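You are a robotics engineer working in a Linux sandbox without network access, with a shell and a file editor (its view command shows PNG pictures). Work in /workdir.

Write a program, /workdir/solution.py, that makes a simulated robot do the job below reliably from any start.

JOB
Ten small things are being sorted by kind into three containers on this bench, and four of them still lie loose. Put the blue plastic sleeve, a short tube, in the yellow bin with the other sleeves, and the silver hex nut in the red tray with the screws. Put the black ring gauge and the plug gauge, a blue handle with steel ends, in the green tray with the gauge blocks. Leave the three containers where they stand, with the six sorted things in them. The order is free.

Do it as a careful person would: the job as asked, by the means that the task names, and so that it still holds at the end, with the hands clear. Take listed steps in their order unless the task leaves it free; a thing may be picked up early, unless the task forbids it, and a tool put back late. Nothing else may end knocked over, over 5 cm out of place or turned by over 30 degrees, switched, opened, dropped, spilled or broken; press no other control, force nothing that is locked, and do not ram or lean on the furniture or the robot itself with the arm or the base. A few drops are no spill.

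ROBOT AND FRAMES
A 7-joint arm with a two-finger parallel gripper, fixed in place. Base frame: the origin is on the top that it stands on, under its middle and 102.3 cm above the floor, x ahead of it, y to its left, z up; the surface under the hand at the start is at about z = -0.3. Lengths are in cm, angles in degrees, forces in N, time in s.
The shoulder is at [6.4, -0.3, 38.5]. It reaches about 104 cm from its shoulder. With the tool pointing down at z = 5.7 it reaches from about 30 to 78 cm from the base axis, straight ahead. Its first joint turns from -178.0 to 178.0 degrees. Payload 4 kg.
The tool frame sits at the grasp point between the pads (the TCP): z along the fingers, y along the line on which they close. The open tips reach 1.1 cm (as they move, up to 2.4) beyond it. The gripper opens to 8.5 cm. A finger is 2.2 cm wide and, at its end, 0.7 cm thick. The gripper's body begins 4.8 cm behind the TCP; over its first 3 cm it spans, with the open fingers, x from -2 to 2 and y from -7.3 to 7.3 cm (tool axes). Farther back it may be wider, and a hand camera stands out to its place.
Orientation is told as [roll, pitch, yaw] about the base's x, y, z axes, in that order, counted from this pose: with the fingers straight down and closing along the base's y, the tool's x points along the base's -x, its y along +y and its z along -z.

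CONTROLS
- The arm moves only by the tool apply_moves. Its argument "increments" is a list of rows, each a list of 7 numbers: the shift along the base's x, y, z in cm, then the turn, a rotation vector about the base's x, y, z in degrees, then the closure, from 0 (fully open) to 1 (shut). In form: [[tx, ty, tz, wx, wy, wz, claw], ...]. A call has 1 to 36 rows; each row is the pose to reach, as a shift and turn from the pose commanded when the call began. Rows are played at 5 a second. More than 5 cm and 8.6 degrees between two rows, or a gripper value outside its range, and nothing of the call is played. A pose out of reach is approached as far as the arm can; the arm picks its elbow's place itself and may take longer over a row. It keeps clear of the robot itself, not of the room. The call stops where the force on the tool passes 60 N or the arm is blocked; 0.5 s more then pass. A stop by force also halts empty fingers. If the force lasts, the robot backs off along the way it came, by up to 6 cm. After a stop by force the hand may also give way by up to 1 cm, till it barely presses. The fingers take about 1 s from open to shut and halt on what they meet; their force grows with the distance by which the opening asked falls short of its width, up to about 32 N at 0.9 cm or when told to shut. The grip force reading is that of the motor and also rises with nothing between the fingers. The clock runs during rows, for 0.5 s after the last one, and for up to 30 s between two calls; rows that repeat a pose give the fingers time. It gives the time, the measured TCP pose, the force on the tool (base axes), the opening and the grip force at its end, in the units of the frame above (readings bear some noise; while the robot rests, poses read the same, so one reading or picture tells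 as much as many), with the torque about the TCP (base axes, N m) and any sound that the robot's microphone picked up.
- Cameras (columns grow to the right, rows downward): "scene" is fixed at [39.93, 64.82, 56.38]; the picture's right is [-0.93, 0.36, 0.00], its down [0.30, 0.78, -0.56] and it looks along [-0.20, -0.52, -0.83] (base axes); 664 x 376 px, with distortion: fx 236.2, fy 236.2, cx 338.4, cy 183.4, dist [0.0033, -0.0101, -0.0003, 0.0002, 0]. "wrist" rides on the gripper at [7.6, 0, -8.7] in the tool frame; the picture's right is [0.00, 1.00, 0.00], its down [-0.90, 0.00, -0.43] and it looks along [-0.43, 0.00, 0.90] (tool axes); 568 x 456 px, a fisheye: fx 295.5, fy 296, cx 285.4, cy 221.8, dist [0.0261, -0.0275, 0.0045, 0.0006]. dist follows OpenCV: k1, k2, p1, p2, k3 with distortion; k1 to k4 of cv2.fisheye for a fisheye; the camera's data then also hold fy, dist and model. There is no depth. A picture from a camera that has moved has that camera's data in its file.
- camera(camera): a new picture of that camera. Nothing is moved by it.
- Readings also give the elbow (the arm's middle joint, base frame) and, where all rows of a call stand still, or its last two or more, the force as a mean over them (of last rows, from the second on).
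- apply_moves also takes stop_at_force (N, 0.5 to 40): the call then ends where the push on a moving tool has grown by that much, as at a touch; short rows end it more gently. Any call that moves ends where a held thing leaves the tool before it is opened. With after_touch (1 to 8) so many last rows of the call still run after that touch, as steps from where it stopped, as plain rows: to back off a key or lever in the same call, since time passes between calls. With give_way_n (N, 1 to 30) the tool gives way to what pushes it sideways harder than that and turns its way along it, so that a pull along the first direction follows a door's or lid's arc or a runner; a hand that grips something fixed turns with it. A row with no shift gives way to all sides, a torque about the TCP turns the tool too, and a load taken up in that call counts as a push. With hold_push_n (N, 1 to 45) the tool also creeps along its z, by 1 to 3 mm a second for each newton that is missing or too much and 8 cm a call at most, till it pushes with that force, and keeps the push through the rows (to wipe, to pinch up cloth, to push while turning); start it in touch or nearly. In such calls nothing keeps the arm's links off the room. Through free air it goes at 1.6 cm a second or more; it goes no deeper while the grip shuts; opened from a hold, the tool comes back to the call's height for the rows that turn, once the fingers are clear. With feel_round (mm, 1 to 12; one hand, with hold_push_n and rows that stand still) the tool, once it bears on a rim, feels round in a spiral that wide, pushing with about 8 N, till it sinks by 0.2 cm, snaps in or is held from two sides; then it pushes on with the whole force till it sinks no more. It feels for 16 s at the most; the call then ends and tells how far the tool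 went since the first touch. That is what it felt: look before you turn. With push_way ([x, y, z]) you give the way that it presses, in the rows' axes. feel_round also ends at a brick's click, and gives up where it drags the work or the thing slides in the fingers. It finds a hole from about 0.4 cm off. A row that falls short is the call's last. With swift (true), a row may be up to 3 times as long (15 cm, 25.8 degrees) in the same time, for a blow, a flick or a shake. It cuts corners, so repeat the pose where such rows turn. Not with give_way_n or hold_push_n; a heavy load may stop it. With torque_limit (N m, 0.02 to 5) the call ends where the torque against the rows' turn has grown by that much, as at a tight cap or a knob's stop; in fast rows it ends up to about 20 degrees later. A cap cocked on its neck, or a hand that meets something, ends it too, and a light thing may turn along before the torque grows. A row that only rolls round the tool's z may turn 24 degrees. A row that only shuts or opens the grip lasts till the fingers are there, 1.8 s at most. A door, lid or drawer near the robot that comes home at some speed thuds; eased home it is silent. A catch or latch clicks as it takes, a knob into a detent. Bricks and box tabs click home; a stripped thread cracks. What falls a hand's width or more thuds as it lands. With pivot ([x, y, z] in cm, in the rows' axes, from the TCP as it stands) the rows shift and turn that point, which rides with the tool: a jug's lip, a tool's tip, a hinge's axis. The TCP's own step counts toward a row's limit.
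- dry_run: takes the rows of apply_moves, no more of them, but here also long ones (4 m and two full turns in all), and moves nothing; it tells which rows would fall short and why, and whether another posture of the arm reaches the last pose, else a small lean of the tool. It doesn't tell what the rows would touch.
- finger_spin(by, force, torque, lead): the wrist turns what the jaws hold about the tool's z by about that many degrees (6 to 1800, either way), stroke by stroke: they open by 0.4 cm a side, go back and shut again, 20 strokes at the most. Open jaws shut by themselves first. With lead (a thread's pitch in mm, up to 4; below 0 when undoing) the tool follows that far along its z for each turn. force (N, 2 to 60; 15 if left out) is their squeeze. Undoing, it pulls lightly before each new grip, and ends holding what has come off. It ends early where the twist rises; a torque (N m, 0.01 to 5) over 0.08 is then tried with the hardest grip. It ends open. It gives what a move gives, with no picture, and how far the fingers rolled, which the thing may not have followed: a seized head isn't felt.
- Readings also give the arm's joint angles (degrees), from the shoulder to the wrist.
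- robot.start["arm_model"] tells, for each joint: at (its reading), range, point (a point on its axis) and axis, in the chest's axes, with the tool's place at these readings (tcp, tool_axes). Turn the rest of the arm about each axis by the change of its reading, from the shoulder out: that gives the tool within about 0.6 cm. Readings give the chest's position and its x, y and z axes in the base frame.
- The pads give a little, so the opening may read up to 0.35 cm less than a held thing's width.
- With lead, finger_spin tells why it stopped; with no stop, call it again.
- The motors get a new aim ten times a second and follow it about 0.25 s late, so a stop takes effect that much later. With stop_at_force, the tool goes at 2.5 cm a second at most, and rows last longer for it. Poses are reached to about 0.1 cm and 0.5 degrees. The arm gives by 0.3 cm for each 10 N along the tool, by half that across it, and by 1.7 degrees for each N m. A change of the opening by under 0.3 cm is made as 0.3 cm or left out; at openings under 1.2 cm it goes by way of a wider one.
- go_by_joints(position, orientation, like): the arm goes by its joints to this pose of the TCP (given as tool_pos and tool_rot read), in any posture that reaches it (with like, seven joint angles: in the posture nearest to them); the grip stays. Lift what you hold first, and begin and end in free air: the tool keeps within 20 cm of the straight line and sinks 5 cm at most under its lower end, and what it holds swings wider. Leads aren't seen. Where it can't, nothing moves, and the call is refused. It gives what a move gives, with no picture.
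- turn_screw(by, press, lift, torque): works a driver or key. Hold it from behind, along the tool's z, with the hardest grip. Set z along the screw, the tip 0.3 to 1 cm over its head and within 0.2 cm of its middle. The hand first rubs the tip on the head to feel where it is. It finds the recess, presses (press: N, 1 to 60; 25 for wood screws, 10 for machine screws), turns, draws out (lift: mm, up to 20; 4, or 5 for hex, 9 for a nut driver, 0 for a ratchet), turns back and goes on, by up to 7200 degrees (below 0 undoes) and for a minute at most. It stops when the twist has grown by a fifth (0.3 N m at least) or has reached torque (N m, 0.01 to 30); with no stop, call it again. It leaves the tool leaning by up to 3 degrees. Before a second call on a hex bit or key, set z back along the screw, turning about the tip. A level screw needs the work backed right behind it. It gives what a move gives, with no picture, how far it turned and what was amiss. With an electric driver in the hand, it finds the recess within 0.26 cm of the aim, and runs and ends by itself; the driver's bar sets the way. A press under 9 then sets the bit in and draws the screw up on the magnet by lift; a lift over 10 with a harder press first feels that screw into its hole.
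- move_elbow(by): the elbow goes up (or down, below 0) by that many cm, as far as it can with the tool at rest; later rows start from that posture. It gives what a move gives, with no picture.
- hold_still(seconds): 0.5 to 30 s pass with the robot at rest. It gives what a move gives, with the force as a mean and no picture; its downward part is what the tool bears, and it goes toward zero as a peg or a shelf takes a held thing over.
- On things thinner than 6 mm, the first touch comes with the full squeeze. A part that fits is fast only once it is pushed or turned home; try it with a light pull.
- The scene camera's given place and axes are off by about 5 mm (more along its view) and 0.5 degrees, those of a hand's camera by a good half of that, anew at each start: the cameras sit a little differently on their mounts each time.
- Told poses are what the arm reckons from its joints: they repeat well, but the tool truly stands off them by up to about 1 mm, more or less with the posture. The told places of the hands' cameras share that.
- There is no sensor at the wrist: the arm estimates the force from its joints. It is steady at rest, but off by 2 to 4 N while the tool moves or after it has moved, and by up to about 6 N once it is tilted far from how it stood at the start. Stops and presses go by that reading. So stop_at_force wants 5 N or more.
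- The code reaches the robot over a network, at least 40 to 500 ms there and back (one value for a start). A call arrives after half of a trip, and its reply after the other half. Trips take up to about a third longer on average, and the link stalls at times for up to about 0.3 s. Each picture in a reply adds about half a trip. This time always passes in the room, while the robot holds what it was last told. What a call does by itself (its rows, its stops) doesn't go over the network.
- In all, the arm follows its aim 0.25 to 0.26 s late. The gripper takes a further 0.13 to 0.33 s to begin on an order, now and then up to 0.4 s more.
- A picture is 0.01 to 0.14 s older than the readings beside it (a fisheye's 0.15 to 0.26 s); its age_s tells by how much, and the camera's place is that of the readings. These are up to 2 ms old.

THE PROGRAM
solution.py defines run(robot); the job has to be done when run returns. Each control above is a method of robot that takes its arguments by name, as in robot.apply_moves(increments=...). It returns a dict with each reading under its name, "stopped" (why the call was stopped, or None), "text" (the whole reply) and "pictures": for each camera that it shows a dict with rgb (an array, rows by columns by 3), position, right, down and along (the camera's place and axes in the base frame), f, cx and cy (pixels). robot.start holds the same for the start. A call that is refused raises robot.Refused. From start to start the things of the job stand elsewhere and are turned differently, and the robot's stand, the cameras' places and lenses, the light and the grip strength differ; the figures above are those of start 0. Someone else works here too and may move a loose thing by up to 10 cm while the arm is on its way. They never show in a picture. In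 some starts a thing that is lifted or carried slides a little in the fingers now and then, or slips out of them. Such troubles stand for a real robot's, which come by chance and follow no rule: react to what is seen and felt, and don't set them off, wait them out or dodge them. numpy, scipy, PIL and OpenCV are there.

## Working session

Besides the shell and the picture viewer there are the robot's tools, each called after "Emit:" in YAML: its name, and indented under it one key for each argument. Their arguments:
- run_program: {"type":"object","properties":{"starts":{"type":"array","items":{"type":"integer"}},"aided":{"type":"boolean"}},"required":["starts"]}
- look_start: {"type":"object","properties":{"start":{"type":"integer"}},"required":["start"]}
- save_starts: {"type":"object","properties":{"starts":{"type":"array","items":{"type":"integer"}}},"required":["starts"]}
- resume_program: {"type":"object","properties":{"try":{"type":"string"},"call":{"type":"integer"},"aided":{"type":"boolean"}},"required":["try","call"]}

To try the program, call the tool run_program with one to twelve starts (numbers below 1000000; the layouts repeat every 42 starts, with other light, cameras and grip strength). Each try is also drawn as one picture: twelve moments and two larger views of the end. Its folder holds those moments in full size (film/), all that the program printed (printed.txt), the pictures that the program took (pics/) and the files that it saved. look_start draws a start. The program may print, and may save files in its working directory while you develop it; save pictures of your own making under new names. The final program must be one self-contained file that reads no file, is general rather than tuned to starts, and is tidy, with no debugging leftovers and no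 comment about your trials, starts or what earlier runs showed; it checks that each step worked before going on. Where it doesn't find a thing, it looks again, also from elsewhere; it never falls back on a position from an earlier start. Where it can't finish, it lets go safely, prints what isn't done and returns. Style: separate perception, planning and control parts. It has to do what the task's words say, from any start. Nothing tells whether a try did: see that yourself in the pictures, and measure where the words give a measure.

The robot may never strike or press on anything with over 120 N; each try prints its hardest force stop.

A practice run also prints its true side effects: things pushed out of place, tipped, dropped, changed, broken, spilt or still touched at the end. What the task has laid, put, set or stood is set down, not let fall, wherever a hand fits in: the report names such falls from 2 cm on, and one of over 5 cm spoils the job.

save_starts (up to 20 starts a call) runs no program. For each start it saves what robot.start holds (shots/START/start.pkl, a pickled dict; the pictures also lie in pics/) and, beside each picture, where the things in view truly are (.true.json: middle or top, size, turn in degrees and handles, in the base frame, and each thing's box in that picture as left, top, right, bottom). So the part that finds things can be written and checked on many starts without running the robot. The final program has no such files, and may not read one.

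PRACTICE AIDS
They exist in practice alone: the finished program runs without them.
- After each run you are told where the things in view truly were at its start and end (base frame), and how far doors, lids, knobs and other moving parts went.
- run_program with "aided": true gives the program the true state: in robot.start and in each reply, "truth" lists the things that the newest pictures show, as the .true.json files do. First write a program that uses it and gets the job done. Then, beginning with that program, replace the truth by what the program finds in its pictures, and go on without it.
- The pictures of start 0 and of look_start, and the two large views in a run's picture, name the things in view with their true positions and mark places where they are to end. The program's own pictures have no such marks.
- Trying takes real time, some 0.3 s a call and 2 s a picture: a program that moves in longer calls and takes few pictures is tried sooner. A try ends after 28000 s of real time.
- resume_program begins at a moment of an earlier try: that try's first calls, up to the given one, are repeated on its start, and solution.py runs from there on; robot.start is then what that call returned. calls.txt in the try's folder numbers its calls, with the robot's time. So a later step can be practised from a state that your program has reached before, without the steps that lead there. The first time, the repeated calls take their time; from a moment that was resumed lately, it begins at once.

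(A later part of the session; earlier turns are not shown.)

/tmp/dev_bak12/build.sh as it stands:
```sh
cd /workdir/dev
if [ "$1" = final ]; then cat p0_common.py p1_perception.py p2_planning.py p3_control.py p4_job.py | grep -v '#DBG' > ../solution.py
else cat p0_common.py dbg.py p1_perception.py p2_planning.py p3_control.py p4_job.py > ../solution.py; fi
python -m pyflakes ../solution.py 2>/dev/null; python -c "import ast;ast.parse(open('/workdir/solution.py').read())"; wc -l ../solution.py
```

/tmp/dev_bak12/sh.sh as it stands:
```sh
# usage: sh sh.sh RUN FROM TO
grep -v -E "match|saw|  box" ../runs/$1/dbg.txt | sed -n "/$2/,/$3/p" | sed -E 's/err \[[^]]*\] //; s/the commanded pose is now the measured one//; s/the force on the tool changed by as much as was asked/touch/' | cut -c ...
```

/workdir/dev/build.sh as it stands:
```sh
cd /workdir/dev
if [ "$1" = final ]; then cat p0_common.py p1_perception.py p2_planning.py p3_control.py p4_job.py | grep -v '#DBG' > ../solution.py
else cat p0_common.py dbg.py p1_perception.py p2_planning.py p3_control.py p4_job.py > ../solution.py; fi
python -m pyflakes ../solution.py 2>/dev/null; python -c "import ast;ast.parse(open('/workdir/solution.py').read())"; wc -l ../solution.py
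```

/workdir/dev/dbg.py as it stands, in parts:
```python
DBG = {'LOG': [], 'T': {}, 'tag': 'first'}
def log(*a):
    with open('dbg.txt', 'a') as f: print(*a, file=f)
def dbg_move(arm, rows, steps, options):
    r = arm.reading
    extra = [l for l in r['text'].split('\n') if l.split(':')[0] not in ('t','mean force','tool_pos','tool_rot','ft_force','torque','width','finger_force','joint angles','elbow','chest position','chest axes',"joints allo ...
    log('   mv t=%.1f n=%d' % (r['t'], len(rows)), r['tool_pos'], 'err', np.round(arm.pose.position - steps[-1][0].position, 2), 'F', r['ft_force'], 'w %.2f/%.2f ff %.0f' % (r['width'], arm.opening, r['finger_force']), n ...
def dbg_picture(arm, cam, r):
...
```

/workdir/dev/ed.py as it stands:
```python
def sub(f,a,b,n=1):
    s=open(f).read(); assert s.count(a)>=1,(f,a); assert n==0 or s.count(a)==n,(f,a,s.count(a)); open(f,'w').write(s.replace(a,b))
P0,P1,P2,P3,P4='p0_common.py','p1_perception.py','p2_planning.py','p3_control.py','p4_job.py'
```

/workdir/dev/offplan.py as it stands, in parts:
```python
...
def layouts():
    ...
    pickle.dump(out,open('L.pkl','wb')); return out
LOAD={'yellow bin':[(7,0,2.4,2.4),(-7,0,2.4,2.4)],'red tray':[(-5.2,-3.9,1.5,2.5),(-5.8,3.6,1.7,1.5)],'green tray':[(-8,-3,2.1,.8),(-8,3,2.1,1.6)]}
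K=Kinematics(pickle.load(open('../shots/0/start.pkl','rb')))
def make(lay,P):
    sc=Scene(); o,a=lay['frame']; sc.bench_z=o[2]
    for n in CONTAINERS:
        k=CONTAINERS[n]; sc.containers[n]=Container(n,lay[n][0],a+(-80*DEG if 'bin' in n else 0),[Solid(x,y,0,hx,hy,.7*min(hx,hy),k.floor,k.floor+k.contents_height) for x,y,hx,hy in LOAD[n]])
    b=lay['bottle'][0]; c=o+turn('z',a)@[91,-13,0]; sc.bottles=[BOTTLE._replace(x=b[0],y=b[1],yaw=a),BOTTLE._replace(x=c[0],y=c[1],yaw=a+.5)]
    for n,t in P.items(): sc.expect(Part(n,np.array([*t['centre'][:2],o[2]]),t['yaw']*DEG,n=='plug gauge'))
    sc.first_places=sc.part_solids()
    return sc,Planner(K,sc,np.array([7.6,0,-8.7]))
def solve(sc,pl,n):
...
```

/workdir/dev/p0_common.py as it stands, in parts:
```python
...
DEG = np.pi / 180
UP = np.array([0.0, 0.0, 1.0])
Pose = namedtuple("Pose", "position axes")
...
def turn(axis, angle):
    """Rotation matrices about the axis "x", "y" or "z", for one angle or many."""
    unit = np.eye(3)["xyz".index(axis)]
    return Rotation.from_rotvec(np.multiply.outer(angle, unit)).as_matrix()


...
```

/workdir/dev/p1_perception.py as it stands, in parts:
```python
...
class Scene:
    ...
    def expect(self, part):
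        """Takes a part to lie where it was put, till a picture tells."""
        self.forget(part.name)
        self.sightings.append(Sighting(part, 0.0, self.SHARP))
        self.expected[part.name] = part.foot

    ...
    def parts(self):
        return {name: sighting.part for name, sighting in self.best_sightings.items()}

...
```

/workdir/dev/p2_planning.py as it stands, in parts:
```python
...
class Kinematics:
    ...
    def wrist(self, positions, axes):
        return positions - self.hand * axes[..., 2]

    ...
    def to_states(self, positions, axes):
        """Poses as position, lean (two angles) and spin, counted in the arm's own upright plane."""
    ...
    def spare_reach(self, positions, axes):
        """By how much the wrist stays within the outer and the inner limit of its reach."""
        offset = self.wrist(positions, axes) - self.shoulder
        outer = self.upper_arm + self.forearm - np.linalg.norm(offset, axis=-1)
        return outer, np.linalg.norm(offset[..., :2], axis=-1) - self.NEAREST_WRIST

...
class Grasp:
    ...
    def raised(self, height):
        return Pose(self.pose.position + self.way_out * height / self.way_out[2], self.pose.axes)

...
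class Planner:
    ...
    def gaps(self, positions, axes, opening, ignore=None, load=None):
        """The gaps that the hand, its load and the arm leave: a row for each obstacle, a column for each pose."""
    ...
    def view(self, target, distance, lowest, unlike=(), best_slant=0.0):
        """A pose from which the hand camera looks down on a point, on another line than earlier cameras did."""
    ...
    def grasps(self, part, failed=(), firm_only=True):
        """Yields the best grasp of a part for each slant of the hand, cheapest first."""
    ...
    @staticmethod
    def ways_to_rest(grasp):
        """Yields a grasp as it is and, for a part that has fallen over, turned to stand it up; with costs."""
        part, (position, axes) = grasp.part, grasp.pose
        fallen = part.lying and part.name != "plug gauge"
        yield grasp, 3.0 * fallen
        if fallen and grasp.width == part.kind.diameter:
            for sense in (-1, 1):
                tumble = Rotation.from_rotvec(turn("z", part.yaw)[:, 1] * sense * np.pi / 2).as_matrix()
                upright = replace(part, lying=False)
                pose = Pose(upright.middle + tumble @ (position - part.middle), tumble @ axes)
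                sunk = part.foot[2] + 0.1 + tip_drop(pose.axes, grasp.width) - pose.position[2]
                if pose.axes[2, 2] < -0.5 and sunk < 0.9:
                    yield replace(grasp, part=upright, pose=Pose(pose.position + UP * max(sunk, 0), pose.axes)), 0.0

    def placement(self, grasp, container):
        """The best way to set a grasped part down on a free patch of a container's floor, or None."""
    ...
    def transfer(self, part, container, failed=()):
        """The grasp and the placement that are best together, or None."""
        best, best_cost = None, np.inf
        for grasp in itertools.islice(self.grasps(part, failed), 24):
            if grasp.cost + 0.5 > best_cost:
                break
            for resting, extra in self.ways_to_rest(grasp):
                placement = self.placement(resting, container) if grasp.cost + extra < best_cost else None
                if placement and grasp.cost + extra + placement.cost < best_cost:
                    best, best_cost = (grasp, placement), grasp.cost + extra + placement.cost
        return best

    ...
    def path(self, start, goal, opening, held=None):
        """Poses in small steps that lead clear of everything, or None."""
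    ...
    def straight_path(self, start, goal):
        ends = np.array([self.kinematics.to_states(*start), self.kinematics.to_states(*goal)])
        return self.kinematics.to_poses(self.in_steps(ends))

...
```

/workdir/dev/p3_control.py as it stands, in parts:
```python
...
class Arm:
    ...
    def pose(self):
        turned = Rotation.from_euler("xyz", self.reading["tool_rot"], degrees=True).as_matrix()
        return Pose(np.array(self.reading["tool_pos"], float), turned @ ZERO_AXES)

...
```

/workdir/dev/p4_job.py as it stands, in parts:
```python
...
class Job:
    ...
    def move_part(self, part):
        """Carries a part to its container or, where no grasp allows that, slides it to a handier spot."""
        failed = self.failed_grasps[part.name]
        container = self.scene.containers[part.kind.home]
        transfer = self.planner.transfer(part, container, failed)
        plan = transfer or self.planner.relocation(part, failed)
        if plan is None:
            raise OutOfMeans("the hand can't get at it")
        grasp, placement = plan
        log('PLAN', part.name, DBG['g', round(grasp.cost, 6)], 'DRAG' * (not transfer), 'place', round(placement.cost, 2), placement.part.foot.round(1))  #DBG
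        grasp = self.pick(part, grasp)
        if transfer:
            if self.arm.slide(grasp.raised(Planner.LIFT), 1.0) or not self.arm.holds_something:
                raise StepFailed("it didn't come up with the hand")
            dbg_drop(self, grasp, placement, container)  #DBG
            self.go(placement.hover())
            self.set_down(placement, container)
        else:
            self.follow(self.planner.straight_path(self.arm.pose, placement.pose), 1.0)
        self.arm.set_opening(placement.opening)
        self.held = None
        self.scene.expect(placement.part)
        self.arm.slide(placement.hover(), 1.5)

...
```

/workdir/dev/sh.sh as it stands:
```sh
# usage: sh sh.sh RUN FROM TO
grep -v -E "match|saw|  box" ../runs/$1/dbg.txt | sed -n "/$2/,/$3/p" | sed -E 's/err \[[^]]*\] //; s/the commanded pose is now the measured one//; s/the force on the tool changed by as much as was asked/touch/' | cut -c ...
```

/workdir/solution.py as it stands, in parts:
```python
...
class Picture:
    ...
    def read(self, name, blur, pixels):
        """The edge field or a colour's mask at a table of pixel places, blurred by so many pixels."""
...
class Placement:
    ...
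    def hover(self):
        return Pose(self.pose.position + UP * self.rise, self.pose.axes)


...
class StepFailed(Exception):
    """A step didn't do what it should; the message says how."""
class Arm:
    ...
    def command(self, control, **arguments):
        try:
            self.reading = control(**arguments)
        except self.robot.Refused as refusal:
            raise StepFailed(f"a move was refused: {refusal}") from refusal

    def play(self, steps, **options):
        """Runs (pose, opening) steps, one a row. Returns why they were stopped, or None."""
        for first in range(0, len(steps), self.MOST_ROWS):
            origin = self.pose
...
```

```bash
cd /workdir/dev && cat > t19.py <<'E'
from offplan import *
L=layouts(); sc,pl=make(*L[6])
for n in ('sleeve','hex nut','plug gauge'): print(n,solve(sc,pl,n))
c=sc.containers['green tray']; p=sc.parts['plug gauge']; print(c.foot,c.yaw/DEG,(p.foot-c.foot)@turn('z',c.yaw),(p.yaw-c.yaw)/DEG)
print('bottles',[(round(b.x),round(b.y),((np.array([b.x,b.y,0])-c.foot)@turn('z',c.yaw)).round()) for b in sc.bottles])
r=sc.parts['ring gauge']; print(r.foot)
for g in itertools.islice(pl.grasps(r),30):
    q=pl.placement(g,c); print(DBG['g',round(g.cost,6)], q and (round(q.cost,1),((q.part.foot-c.foot)@turn('z',c.yaw)).round()))
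E
python t19.py
```

```text
sleeve ('ok', [(0.1, 1.4)])
hex nut ('ok', [(0.0, 0.0)])
plug gauge ('ok', [(3.4, 2.4)])
[61.1 70.2 -0.4] -139.0 [4.00000000e+00 5.80315394e-15 5.00000000e-01] 584.0
bottles [(6, 45, array([ 58., -17.,   0.])), (-16, 20, array([ 91., -13.,   0.]))]
[20.2 68.2 -0.4]
[90.0, 0.0, 0.0, 0.0, 0.0, 8.3, 0.0] None
[100.0, -5.0, 0.0, 0.0, 0.0, 8.3, 0.0] None
[130.0, 5.0, 0.0, 0.0, 0.0, 8.3, 0.1] None
[100.0, -10.0, 0.0, 0.0, 0.0, 8.3, 0.1] None
[140.0, 10.0, 0.0, 0.0, 0.0, 8.3, 0.2] None
[110.0, -15.0, 0.0, 0.0, 0.0, 8.3, 0.2] None
[150.0, 15.0, 0.0, 0.0, 0.0, 8.3, 0.2] None
[150.0, 20.0, 0.0, 0.0, 0.0, 8.3, 0.6] None
[330.0, -20.0, 0.0, 0.0, 0.0, 8.3, 0.7] None
[80.0, 0.0, -10.0, 0.0, 0.0, 8.3, 1.7] None
[90.0, -5.0, -10.0, 0.0, 0.0, 8.3, 1.7] None
[90.0, 5.0, -10.0, 0.0, 0.0, 8.3, 1.7] None
[90.0, -10.0, -10.0, 0.0, 0.0, 8.3, 1.7] None
[100.0, -5.0, 10.0, 0.0, 0.0, 8.3, 1.7] None
[110.0, 10.0, -10.0, 0.0, 0.0, 8.3, 1.7] None
[110.0, -10.0, 10.0, 0.0, 0.0, 8.3, 1.8] None
[100.0, -15.0, -10.0, 0.0, 0.0, 8.3, 1.8] None
[120.0, -15.0, 10.0, 0.0, 0.0, 8.3, 1.9] None
[330.0, 0.0, 10.0, 0.0, 0.0, 8.3, 1.9] None
[110.0, -20.0, -10.0, 0.0, 0.0, 8.3, 2.0] None
[110.0, 15.0, -10.0, 0.0, 0.0, 8.3, 2.1] None
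[130.0, -20.0, 10.0, 0.0, 0.0, 8.3, 2.1] None
[180.0, 15.0, 10.0, 0.0, 0.0, 8.3, 2.2] None
[320.0, 5.0, 10.0, 0.0, 0.0, 8.3, 2.3] None
[150.0, 25.0, 0.0, 0.0, 0.0, 8.3, 2.4] None
[330.0, -25.0, 0.0, 0.0, 0.0, 8.3, 2.5] None
[190.0, 10.0, 10.0, 0.0, 0.0, 8.3, 2.6] None
[310.0, 20.0, 10.0, 0.0, 0.0, 8.3, 2.8] None
[310.0, 20.0, -10.0, 0.0, 0.0, 8.3, 2.9] None
[110.0, -25.0, -10.0, 0.0, 0.0, 8.3, 3.0] None
```

```bash
cd /workdir/dev && python - <<'E'
from ed import *
sub(P2,'''        for grasp in itertools.islice(self.grasps(part, failed), 24):
            if grasp.cost + 0.5 > best_cost:
''','''        for count, grasp in enumerate(self.grasps(part, failed)):
            if best and (count >= 24 or grasp.cost + 0.5 > best_cost):
''')
E
sh build.sh; cat >> t19.py <<'E'
t=time.time(); g,q=pl.transfer(r,c); print(DBG['g',round(g.cost,6)],q.cost,((q.part.foot-c.foot)@turn('z',c.yaw)).round(),time.time()-t)
for g in itertools.islice(pl.grasps(r),30,60):
    q=pl.placement(g,c)
    if q: print(DBG['g',round(g.cost,6)], q and (round(q.cost,1),((q.part.foot-c.foot)@turn('z',c.yaw)).round()))
E
python t19.py | tail -n +37
```

```text
1997 ../solution.py
[90.0, -35.0, -10.0, 0.0, 0.0, 7.6, 9.7] 8.058780782149295 [-2.  3.  0.] 1.144209861755371
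[90.0, -35.0, -10.0, 0.0, 0.0, 7.6, 9.7] (np.float64(8.1), array([-2.,  3.,  0.]))
```

```bash
cd /workdir/dev && python - <<'E'
from ed import *
sub(P2,'''        """Yields a grasp as it is and, for a part that has fallen over, turned to stand it up; with costs."""
''','''        """Yields a grasp as it is, and turned in ways in which the part can be set down too; with costs.

        A flat part may touch down on one edge, which gains reach. One that has fallen over is best stood up.
        """
''')
sub(P2,'''        yield grasp, 3.0 * fallen
''','''        yield grasp, 3.0 * fallen
        if not part.lying and part.height < part.radius:
            for tilt in (-14 * DEG, 14 * DEG):
                tilted = Rotation.from_rotvec(axes[:, 1] * tilt).as_matrix()
                middle = part.middle + UP * part.radius * abs(np.sin(tilt))
                yield replace(grasp, pose=Pose(middle + tilted @ (position - part.middle), tilted @ axes)), 4.0
''')
sub(P4,"'place', round(placement.cost, 2),","'place', round(placement.cost, 2), 'TILT' * bool(abs(placement.pose.axes[2, 2] - grasp.pose.axes[2, 2]) > 0.005),")
E
sh build.sh; python t19.py | tail -n +37; grep -h "PLAN ring" ../runs/0*_start{6,48,16,58,100,19,61,103,8416,8419,12829,12868,12913,29,71,113}/dbg.txt 2>/dev/null
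```

```text
2005 ../solution.py
[130.0, -20.0, 10.0, 0.0, 0.0, 8.3, 2.1] 4.053870630409633 [-2.  1.  0.] 1.7164506912231445
[90.0, -35.0, -10.0, 0.0, 0.0, 7.6, 9.7] (np.float64(8.1), array([-2.,  3.,  0.]))
PLAN ring gauge [350.0, -25.0, 0.0, 0.0, 0.0, 8.3, 0.9]  place 2.68 [58.  65.1  0.1]
PLAN ring gauge [30.0, -25.0, 0.0, 0.0, 0.0, 8.3, 0.3]  place 2.67 [58.  65.1  0.1]
PLAN ring gauge [80.0, -30.0, 0.0, 0.0, 0.0, 8.3, 0.5]  place 2.95 [54.  67.4  0.4]
PLAN ring gauge [70.0, -25.0, 0.0, 0.0, 0.0, 8.3, 0.3]  place 2.48 [51.1 70.5 -0.2]
PLAN ring gauge [70.0, -25.0, 0.0, 0.0, 0.0, 8.3, 0.3]  place 2.48 [51.1 70.5 -0.2]
PLAN ring gauge [300.0, -30.0, 0.0, 0.0, 0.0, 8.3, 0.9]  place 1.8 cpu 0.3
PLAN ring gauge [90.0, -25.0, -10.0, 0.0, 0.0, 8.3, 2.0]  place 0.84 [49.5 71.6 -0.1]
PLAN ring gauge [80.0, -35.0, -10.0, 0.0, 0.0, 8.3, 2.3]  place 0.39 [50.9 74.4 -0.1]
PLAN ring gauge [60.0, -30.0, -10.0, 0.0, 0.0, 8.3, 3.8]  place 0.72 [49.5 71.6 -0.1]
PLAN ring gauge [90.0, -30.0, 0.0, 0.0, 0.0, 8.3, 1.0]  place 0.07 [47.4 73.7 -0.1]
PLAN ring gauge [90.0, -30.0, 0.0, 0.0, 0.0, 8.3, 1.3]  place 0.07 [47.4 73.7 -0.1]
PLAN ring gauge [100.0, -40.0, 10.0, 0.0, 0.0, 8.3, 6.0]  place 1.9 [43.9 73.1 -0.1]
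PLAN ring gauge [50.0, -40.0, -10.0, 0.0, 0.0, 8.3, 2.6]  place 2.79 [49.7 78.5 -0.3]
PLAN ring gauge [50.0, -25.0, -10.0, 0.0, 0.0, 8.3, 3.5]  place 5.3 [45.4 75.8 -0.3]
PLAN ring gauge [70.0, -25.0, 0.0, 0.0, 0.0, 8.3, 0.3]  place 2.48 [50.9 70.3 -0.1]
PLAN ring gauge [100.0, -35.0, 0.0, 0.0, 0.0, 8.3, 1.2]  place 2.43 [51.1 76.  -0.4]
PLAN ring gauge [90.0, -30.0, 0.0, 0.0, 0.0, 8.3, 0.9]  place 4.08 [44.  71.5 -0.5]
PLAN ring gauge [50.0, -40.0, -10.0, 0.0, 0.0, 8.3, 2.6]  place 3.84 [49.7 78.5 -0.5]
PLAN ring gauge [70.0, -25.0, 0.0, 0.0, 0.0, 8.3, 0.3]  place 1.95 [51.1 70.1  0.3]
PLAN ring gauge [100.0, -35.0, 0.0, 0.0, 0.0, 8.3, 1.2]  place 2.35 [49.1 77.8  0. ]
PLAN ring gauge [130.0, -35.0, -10.0, 0.0, 0.0, 8.3, 2.6]  place 1.65 [49.1 77.8  0. ]
PLAN ring gauge [30.0, -35.0, 0.0, 0.0, 0.0, 8.3, 0.7]  place 1.91 [84.3 18.7 -0.4]
PLAN ring gauge [30.0, -20.0, 0.0, 0.0, 0.0, 8.3, 0.2]  place 1.8 [84.3 18.7 -0.4]
PLAN ring gauge [30.0, -35.0, 0.0, 0.0, 0.0, 8.3, 0.7]  place 2.07 [84.4 18.5 -0.4]
```

```bash
cd /workdir/dev && python - <<'E'
from ed import *
sub('dbg.py',"    log('   mv t=","    if 'leant' in r['text']: print('DBG LEANT', r['t'], [l for l in extra if 'leant' in l])\n    log('   mv t=")
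E
sh build.sh; sed -i 's/tilted @ axes)), 4.0/tilted @ axes)), -3.0/' ../solution.py; grep -c -- "-3.0$" ../solution.py
```

```text
2006 ../solution.py
1
```

Emit:
run_program:
  starts: [16826,21006]
  aided: true

```text
start 16826: the program ran to its end; ended at 263 s after 140 calls; force stops 0; side effects: none; picture: runs/036_start16826/film.png
truly, at the start (base frame, cm): protective sleeve middle [27.4, 22.9, 2.6], turned 101.0 degrees; yellow parts bin top [55.0, 29.0, 0.3], turned -166.0 degrees; hex nut middle [28.3, -7.2, 0.7], turned 142.0 degrees; reject tray top [57.1, -0.9, 0.4], turned -176.0 degrees; ring gauge middle [73.9, 37.3, 0.9], turned 87.0 degrees; pass tray top [83.4, 24.0, 0.4], turned -176.0 degrees; plug gauge middle [94.3, 44.4, 0.9], turned 66.0 degrees; spray bottle trigger middle [28.1, 37.1, 22.5], turned to -0.0 degrees (shut 0.0, open 20.0); spray bottle middle [24.4, 36.8, 13.4], turned -176.0 degrees; protective sleeve middle [53.3, 35.8, 3.0], turned -176.0 degrees; parts bin middle [55.0, 29.0, 4.2], turned -166.0 degrees; protective sleeve middle [56.7, 22.2, 3.0], turned -176.0 degrees
truly, at the end (base frame, cm): protective sleeve middle [55.1, 29.3, 3.0], turned 32.0 degrees; yellow parts bin top [55.0, 29.0, 0.3], turned -166.0 degrees; hex nut middle [56.0, -0.9, 1.2], turned -178.0 degrees; reject tray top [57.1, -0.9, 0.4], turned -176.0 degrees; ring gauge middle [84.6, 22.5, 1.4], turned 30.0 degrees; pass tray top [83.4, 24.0, 0.4], turned -176.0 degrees; plug gauge middle [78.9, 24.3, 1.4], turned 60.0 degrees; reject tray middle [57.1, -0.9, 1.1], turned -176.0 degrees; cap screw middle [62.9, -4.0, 2.6], turned -176.0 degrees; cap screw middle [61.9, 3.8, 1.4], turned -176.0 degrees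; protective sleeve middle [56.7, 22.2, 3.0], turned -176.0 degrees; parts bin middle [55.0, 29.0, 4.2], turned -166.0 degrees
truly, parts that move: spray bottle trigger turns from 0 (shut) to 20 (open) degrees: -0 at the start, -0 to -0 on the way, -0 at the end
The ring gauge: it no longer lies where it was seen.

start 21006: the program ran to its end; ended at 256 s after 114 calls; force stops 0; side effects: none; picture: runs/036_start21006/film.png
truly, at the start (base frame, cm): protective sleeve middle [31.2, 3.0, 1.8], turned -44.0 degrees; yellow parts bin top [65.3, 15.2, -0.4], turned -174.0 degrees; hex nut middle [41.9, -15.3, -0.1], turned 35.0 degrees; reject tray top [63.4, -14.7, -0.3], turned 176.0 degrees; ring gauge middle [62.5, 33.9, 0.2], turned -30.0 degrees; pass tray top [92.8, 6.4, -0.3], turned 176.0 degrees; plug gauge middle [84.7, 27.2, 0.1], turned 111.0 degrees; reject tray middle [63.4, -14.7, 0.4], turned 176.0 degrees; cap screw middle [68.6, -18.6, 1.9], turned 176.0 degrees; cap screw middle [68.7, -10.7, 0.7], turned 176.0 degrees
truly, at the end (base frame, cm): protective sleeve middle [64.3, 15.3, 2.2], turned -95.0 degrees; yellow parts bin top [65.3, 15.2, -0.4], turned -174.0 degrees; hex nut middle [62.7, -14.5, 0.4], turned 45.0 degrees; reject tray top [63.4, -14.7, -0.3], turned 176.0 degrees; ring gauge middle [87.1, 5.2, 0.7], turned 130.0 degrees; pass tray top [92.8, 6.4, -0.3], turned 176.0 degrees; plug gauge middle [89.7, 9.9, 0.6], turned 165.0 degrees; cap screw middle [68.6, -18.6, 1.9], turned 176.0 degrees; cap screw middle [68.7, -10.7, 0.7], turned 176.0 degrees; reject tray middle [63.4, -14.7, 0.4], turned 176.0 degrees; protective sleeve middle [66.1, 8.3, 2.2], turned 176.0 degrees; parts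 bin middle [65.3, 15.2, 3.4], turned -174.0 degrees
truly, parts that move: spray bottle trigger turns from 0 (shut) to 20 (open) degrees: -0 at the start, -0 to -0 on the way, -0 at the end
The plug gauge: it no longer lies where it was seen.
```

```bash
cd /workdir/dev && python elb.py 036_; grep -h -E "PLAN|SETDOWN|FAILED|END" ../runs/036_*/dbg.txt; grep -c CRAMPED ../runs/036_*/dbg.txt; sh sh.sh 036_start16826 "LOOK plug" "LOOK ring" | head -40
```

```text
036_start16826 (12.0, 11, 't=163.4', [28.0, 8.0], [46, 92, 31, 28, 27, 38, -46], '')
036_start21006 (12.7, 19, 't=63.7', [-8.0, 29.0], [14, 55, -8, 110, 22, 16, -20], '')
PLAN sleeve [40.0, 5.0, 0.0, 0.0, 0.0, 6.2, 0.2]  place 0.57  [55.2 29.3  0.3]
SETDOWN [ 0.04  0.04 -0.01]
PLAN hex nut [300.0, 20.0, 0.0, 0.0, 0.0, 5.4, 0.2]  place 0.02 TILT [56.3 -0.9  0.4]
SETDOWN [ 0.04  0.01 -0.32]
PLAN plug gauge [0.0, -45.0, -30.0, -7.0, -2.4, 4.0, 4.5] DRAG place 4.08  [87.4 38.2 -0.1]
PLAN plug gauge [0.0, -35.0, 0.0, 0.0, 0.0, 4.6, 1.5]  place 2.51  [78.7 23.9  0.4]
SETDOWN [-0.01 -0.02 -0.1 ]
PLAN ring gauge [60.0, -15.0, 0.0, 0.0, 0.0, 8.3, 0.2]  place 0.83 TILT [85.7 24.4  0.4]
FAILED ring gauge it no longer lies where it was seen
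PLAN ring gauge [30.0, -25.0, 0.0, 0.0, 0.0, 8.3, 0.3]  place 0.98 TILT [84.8 22.3  0.4]
SETDOWN [ 0.01  0.07 -0.59]
END t 262.6 cpu 39 pics 30 MB 263
PLAN sleeve [10.0, 15.0, 0.0, 0.0, 0.0, 6.2, 0.1]  place 1.28  [64.4 15.4 -0.4]
SETDOWN [ 0.1  -0.02  0.06]
PLAN hex nut [0.0, 5.0, 0.0, 0.0, 0.0, 5.4, 0.0]  place 0.02 TILT [ 62.6 -14.4  -0.3]
SETDOWN [ 0.11 -0.04  0.03]
PLAN plug gauge [180.0, -10.0, 20.0, 7.0, 0.0, 3.8, 1.5]  place 2.44  [89.   7.  -0.3]
FAILED plug gauge it no longer lies where it was seen
PLAN plug gauge [180.0, -20.0, 20.0, 14.0, 0.0, 4.3, 2.3]  place 2.4  [90.2 10.  -0.3]
SETDOWN [0.05 0.   0.17]
PLAN ring gauge [60.0, 5.0, 0.0, 0.0, 0.0, 8.3, 0.0]  place 3.16 TILT [86.9  5.2 -0.3]
SETDOWN [ 0.02  0.03 -0.64]
END t 255.2 cpu 33 pics 25 MB 266
../runs/036_start16826/dbg.txt:2
../runs/036_start21006/dbg.txt:0
LOOK plug gauge [94.5 44.4 -0.1] True 0.81
   mv t=139.2 n=15 [85.94, 40.11, 11.79] F [1.0, -0.3, 0.0] w 8.48/8.50 ff 0 [28, 80, 8, 26, -10, 40, 3]  
   PIC 16 wrist
ERR plug gauge [ 0.16  0.05 -0.04] 0 True 0 perch 0
PLAN plug gauge [0.0, -45.0, -30.0, -7.0, -2.4, 4.0, 4.5] DRAG place 4.08  [87.4 38.2 -0.1]
   mv t=143.0 n=2 [85.86, 40.26, 11.91] F [1.2, -0.3, 0.0] w 4.04/4.01 ff 0 [28, 80, 8, 26, -10, 40, 2]  
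   mv t=144.8 n=6 [87.36, 41.03, 9.46] F [-0.1, 0.4, -0.6] w 4.04/4.01 ff 0 [24, 80, -5, 39, -4, 16, 36]  
   mv t=146.2 n=4 [88.13, 41.23, 8.21] F [0.2, 0.4, -0.8] w 4.00/4.01 ff 0 [20, 82, -13, 43, 4, 4, 51]  
   PIC 17 wrist
   again [1.] 0.94 [-0.07 -0.07  0.  ] 0
ERR plug gauge [ 0.12  0.02 -0.04] 0 True 0 perch 0
   mv t=149.7 n=12 [91.28, 41.62, 3.33] F [0.2, 0.5, 0.3] w 4.00/4.01 ff 0 [21, 96, -18, 19, 6, 15, 56] G 
   mv t=153.9 n=12 [91.69, 41.67, 3.17] F [-0.1, 1.2, -0.4] w 1.96/0.80 ff 28 [22, 97, -18, 14, 6, 17, 56]  
   CRAMPED
   mv t=155.1 n=3 [90.35, 41.12, 3.21] F [0.8, 1.5, 1.5] w 1.96/0.80 ff 28 [26, 92, -1, 26, 6, 13, 33]  
   mv t=156.3 n=3 [89.12, 40.72, 3.26] F [1.2, 0.4, 2.3] w 1.96/0.80 ff 28 [32, 90, 14, 30, 4, 14, 15]  
   mv t=157.6 n=3 [87.74, 40.19, 3.27] F [1.3, 1.0, 1.7] w 1.96/0.80 ff 27 [38, 89, 27, 32, 2, 17, 0]  
   elbow [41.8 22.  39.7] [39.59, 25.38, 38.8] [39.99, 24.8, 39.11] 158.9 [36.9, 88.8, 22.5, 32.1, 10.4, 17.6, -4.8] [87.74, 40.19, 3.27]
   mv t=160.2 n=3 [86.45, 39.74, 3.26] F [1.9, 1.2, 2.6] w 1.96/0.80 ff 28 [42, 90, 32, 32, 9, 23, -18]  
   elbow [40.7 23.7 39.5] [37.89, 27.51, 38.19] [39.1, 26.01, 39.01] 161.8 [39.0, 89.0, 20.2, 31.8, 28.2, 24.4, -26.2] [86.42, 39.72, 3.25]
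   mv t=163.4 n=4 [83.79, 38.68, 3.24] F [1.6, 0.6, 4.2] w 1.96/0.80 ff 27 [46, 92, 31, 28, 27, 38, -46]  
   elbow [38.6 26.6 37.3] [35.91, 29.61, 36.4] [37.19, 28.21, 37.0] 164.9 [42.9, 91.7, 17.4, 27.6, 44.0, 40.0, -51.0] [83.77, 38.68, 3.24]
   mv t=166.7 n=2 [83.77, 38.66, 3.22] F [0.8, 1.1, -1.5] w 2.64/2.60 ff 0 [43, 92, 17, 27, 44, 40, -51]  
   mv t=167.9 n=2 [83.75, 38.64, 5.74] F [0.6, 0.1, -1.1] w 2.64/2.60 ff 0 [43, 88, 17, 31, 44, 40, -50]  
LOOK plug gauge [87.4 38.2 -0.1] True 0.0
   CRAMPED
   mv t=169.3 n=3 [82.83, 37.7, 7.76] F [0.5, 0.1, -0.5] w 2.64/2.60 ff 0 [38, 80, 8, 40, 40, 35, -41]  
   mv t=170.6 n=3 [82.01, 36.75, 9.9] F [0.9, 1.4, -0.6] w 2.64/2.60 ff 0 [31, 75, -3, 42, 34, 37, -29]  
   mv t=172.0 n=4 [80.49, 35.17, 13.51] F [0.3, 0.6, -1.2] w 2.64/2.60 ff 0 [20, 72, -20, 39, 24, 46, -10]  
   elbow [41.9 16.9 52.4] [43.91, 12.9, 51.52] [43.41, 13.9, 51.8] 173.2 [21.2, 71.7, -13.9, 38.7, 16.9, 45.7, -6.6] [80.53, 35.14, 13.49]
   mv t=175.2 n=2 [80.51, 35.16, 13.41] F [0.1, 0.1, -0.6] w 8.53/8.50 ff 0 [21, 72, -14, 39, 17, 46, -7]  
   PIC 18 wrist
ERR plug gauge [ 0.13  0.12 -0.04] 0 True 0 perch 0
PLAN plug gauge [0.0, -35.0, 0.0, 0.0, 0.0, 4.6, 1.5]  place 2.51  [78.7 23.9  0.4]
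   mv t=178.8 n=2 [80.51, 35.16, 13.49] F [-0.1, 0.3, -1.0] w 4.64/4.60 ff 0 [21, 72, -14, 39, 17, 46, -7]  
   mv t=180.4 n=4 [85.52, 37.92, 7.65] F [-0.8, 0.4, 0.5] w 4.64/4.60 ff 0 [25, 81, -8, 32, 18, 34, -16]  
   PIC 19 wrist
   again [1.] 0.93 [-0.15 -0.15  0.  ] 1
ERR plug gauge [ 0.07  0.   -0.04] 0 True 0 perch 0
   mv t=183.4 n=11 [86.45, 38.16, 2.75] F [-0.9, 0.7, -0.9] w 4.64/4.60 ff 0 [25, 89, -8, 23, 18, 34, -14] G 
```

```bash
cd /workdir/dev && python - <<'E'
from ed import *
sub(P3,'''            raise StepFailed(f"a move was refused: {refusal}") from refusal
''','''            raise StepFailed(f"a move was refused: {refusal}") from refusal
        for line in self.reading["text"].splitlines():
            if "leant" in line:
                print(f"Warning: {line}.")
''')
E
python - <<'E'
import re
s=open('/workdir/dev/p2_planning.py').read()
i=s.index('    def ways_to_rest'); print(s[i:i+1500])
E
sh build.sh; (timeout 500 python offplan.py 5 60 &  timeout 500 python offplan.py 6 60; wait); sh build.sh final; grep -nE "dbg|log\(|DBG" ../solution.py; awk 'length>120' ../solution.py | wc -l; cp ../solution.py cand_037.py
```

```text
    def ways_to_rest(grasp):
        """Yields a grasp as it is, and turned in ways in which the part can be set down too; with costs.

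        A flat part may touch down on one edge, which gains reach. One that has fallen over is best stood up.
        """
        part, (position, axes) = grasp.part, grasp.pose
        fallen = part.lying and part.name != "plug gauge"
        yield grasp, 3.0 * fallen
        if not part.lying and part.height < part.radius:
            for tilt in (-14 * DEG, 14 * DEG):
                tilted = Rotation.from_rotvec(axes[:, 1] * tilt).as_matrix()
                middle = part.middle + UP * part.radius * abs(np.sin(tilt))
                yield replace(grasp, pose=Pose(middle + tilted @ (position - part.middle), tilted @ axes)), 4.0
        if fallen and grasp.width == part.kind.diameter:
            for sense in (-1, 1):
                tumble = Rotation.from_rotvec(turn("z", part.yaw)[:, 1] * sense * np.pi / 2).as_matrix()
                upright = replace(part, lying=False)
                pose = Pose(upright.middle + tumble @ (position - part.middle), tumble @ axes)
                sunk = part.foot[2] + 0.1 + tip_drop(pose.axes, grasp.width) - pose.position[2]
                if pose.axes[2, 2] < -0.5 and sunk < 0.9:
                    yield replace(grasp, part=upright, pose=Pose(pose.position + UP * max(sunk, 0), pose.axes)), 0.0

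    def placement(self, grasp, container):
        """The best way to set a grasped part down on a free patch
2009 ../solution.py
29 sleeve [23.6 31.4] yaw 153  r 36 loc [ 67. -12.] noapproach [(2.7, 1.2)] 3s
16 plug gauge [47.3 95.6] yaw 396 ly r 104 loc [-17. -23.] noplan [] 0s
21 plug gauge [ 89.8 -55.4] yaw 383 ly r 100 loc [-26. -16.] noplan [] 0s
10 sleeve [-3.4 17.9] yaw 74  r 20 loc [76.  7.] noplan [] 0s
10 sleeve [ 3.7 22.2] yaw 154 ly r 22 loc [69.  4.] noplan [] 0s
19 plug gauge [43.8 94.2] yaw 173 ly r 101 loc [ -9. -17.] noplan [] 0s
30 {'ok': 45, 'noplan': 5} 214
30 {'ok': 49, 'noapproach': 1} 214
1935 ../solution.py
0
```

```bash
cd /workdir/dev && cat old/v032/p0_common.py dbg.py old/v032/p1_perception.py old/v032/p2_planning.py old/v032/p3_control.py old/v032/p4_job.py > ../solution.py; (timeout 500 python offplan.py 5 60 &  timeout 500 python offplan.py 6 60; wait); sh build.sh final; cmp ../solution.py cand_037.py
```

```text
16 plug gauge [47.3 95.6] yaw 396 ly r 104 loc [-17. -23.] noplan [] 0s
21 plug gauge [ 89.8 -55.4] yaw 383 ly r 100 loc [-26. -16.] noplan [] 0s
10 sleeve [-3.4 17.9] yaw 74  r 20 loc [76.  7.] noplan [] 0s
10 sleeve [ 3.7 22.2] yaw 154 ly r 22 loc [69.  4.] noplan [] 0s
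19 plug gauge [43.8 94.2] yaw 173 ly r 101 loc [ -9. -17.] noplan [] 0s
30 {'ok': 45, 'noplan': 5} 213
30 {'ok': 50} 213
1935 ../solution.py
```

```bash
cd /workdir/dev && sh build.sh && cat > t20.py <<'E'
from offplan import *
L=layouts(); sc,pl=make(*L[29]); p=sc.parts['sleeve']; sc.expect(replace(p,foot=np.array([23.6,31.4,p.foot[2]]),yaw=153*DEG)); p=sc.parts['sleeve']
print([(round(b.x),round(b.y)) for b in sc.bottles])
v=pl.view(p.middle,24,sc.bench_z+10); g,q=pl.transfer(p,sc.containers['yellow bin']); print(DBG['g',round(g.cost,6)])
np.set_printoptions(precision=1,suppress=True,linewidth=200)
for P in (v,g.raised(5),g.pose):
    s=K.to_states(*P); print(s[:3],s[3:]/DEG,'wrist',K.wrist(*P),K.spare_reach(*P)); G=pl.gaps(P.position[None],P.axes[None],g.opening)[:,0]; print({i:round(float(x),1) for i,x in enumerate(G) if x<4},len(G))
print(pl.path(v,g.raised(5),g.opening) is not None)
S=pl.straight_path(v,g.raised(5)); G=pl.gaps(*S,g.opening); print({i:x for i,x in enumerate(G) if x.min()<2}); print(np.minimum(*K.spare_reach(*S)))
E
python t20.py
```

```text
2009 ../solution.py
[(32, 36), (-1, 33)]
[30.0, 15.0, 10.0, 0.0, 0.0, 6.2, 2.6]
[23.7 23.5 24.1] [10.6 -3.6 -7.2] wrist [27.1 18.6 54.4] (np.float64(41.23007486052734), np.float64(3.0762798721161175))
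{} 42
[23.1 32.7  9.3] [ -17.9    0.8 -121.9] wrist [14.8 37.5 38.8] (np.float64(35.01996726334123), np.float64(13.499851890695737))
{5: 1.7, 11: 3.3, 34: 2.3} 42
[23.3 31.8  4.3] [ -18.     0.4 -122.8] wrist [15.  36.6 33.8] (np.float64(35.51261963523783), np.float64(12.711460281599834))
{5: 1.5, 11: 0.8, 34: 3.2} 42
False
{5: array([ 5.9,  5.3,  4.7,  4.2,  3.7,  3.2,  2.9,  2.6,  2.4,  2.3,  2.3,  2.5,  2.8,  3. ,  2.3,  1.7,  1. ,  0.4, -0.1, -0.6, -0.9, -1. , -0.9, -0.9, -0.8, -0.5, -0.2,  0.2,  0.3,  0.5,  0.8,  1.1,
        1.3,  1.5,  1.7])}
[ 3.1  3.3  3.4  3.6  3.9  4.1  4.3  4.5  4.8  5.   5.3  5.6  5.8  6.1  6.4  6.7  7.   7.3  7.7  8.   8.3  8.7  9.   9.4  9.7 10.1 10.4 10.8 11.2 11.6 11.9 12.3 12.7 13.1 13.5]
```

```bash
cd /workdir/dev && cat >> t20.py <<'E'
failed=[]
for k in range(5):
    g,q=pl.transfer(p,sc.containers['yellow bin'],failed); ok=pl.path(v,g.raised(5),g.opening) is not None
    print('try',k,DBG['g',round(g.cost,6)],ok,pl.path(g.raised(3),q.hover(),g.width,g) is not None); failed.append(g)
    if ok: break
E
python t20.py | grep try; sh build.sh final; cmp ../solution.py cand_037.py
```

```text
try 0 [30.0, 15.0, 10.0, 0.0, 0.0, 6.2, 2.6] False True
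try 1 [50.0, 5.0, 0.0, 0.0, 0.0, 6.2, 3.4] True True
1935 ../solution.py
```

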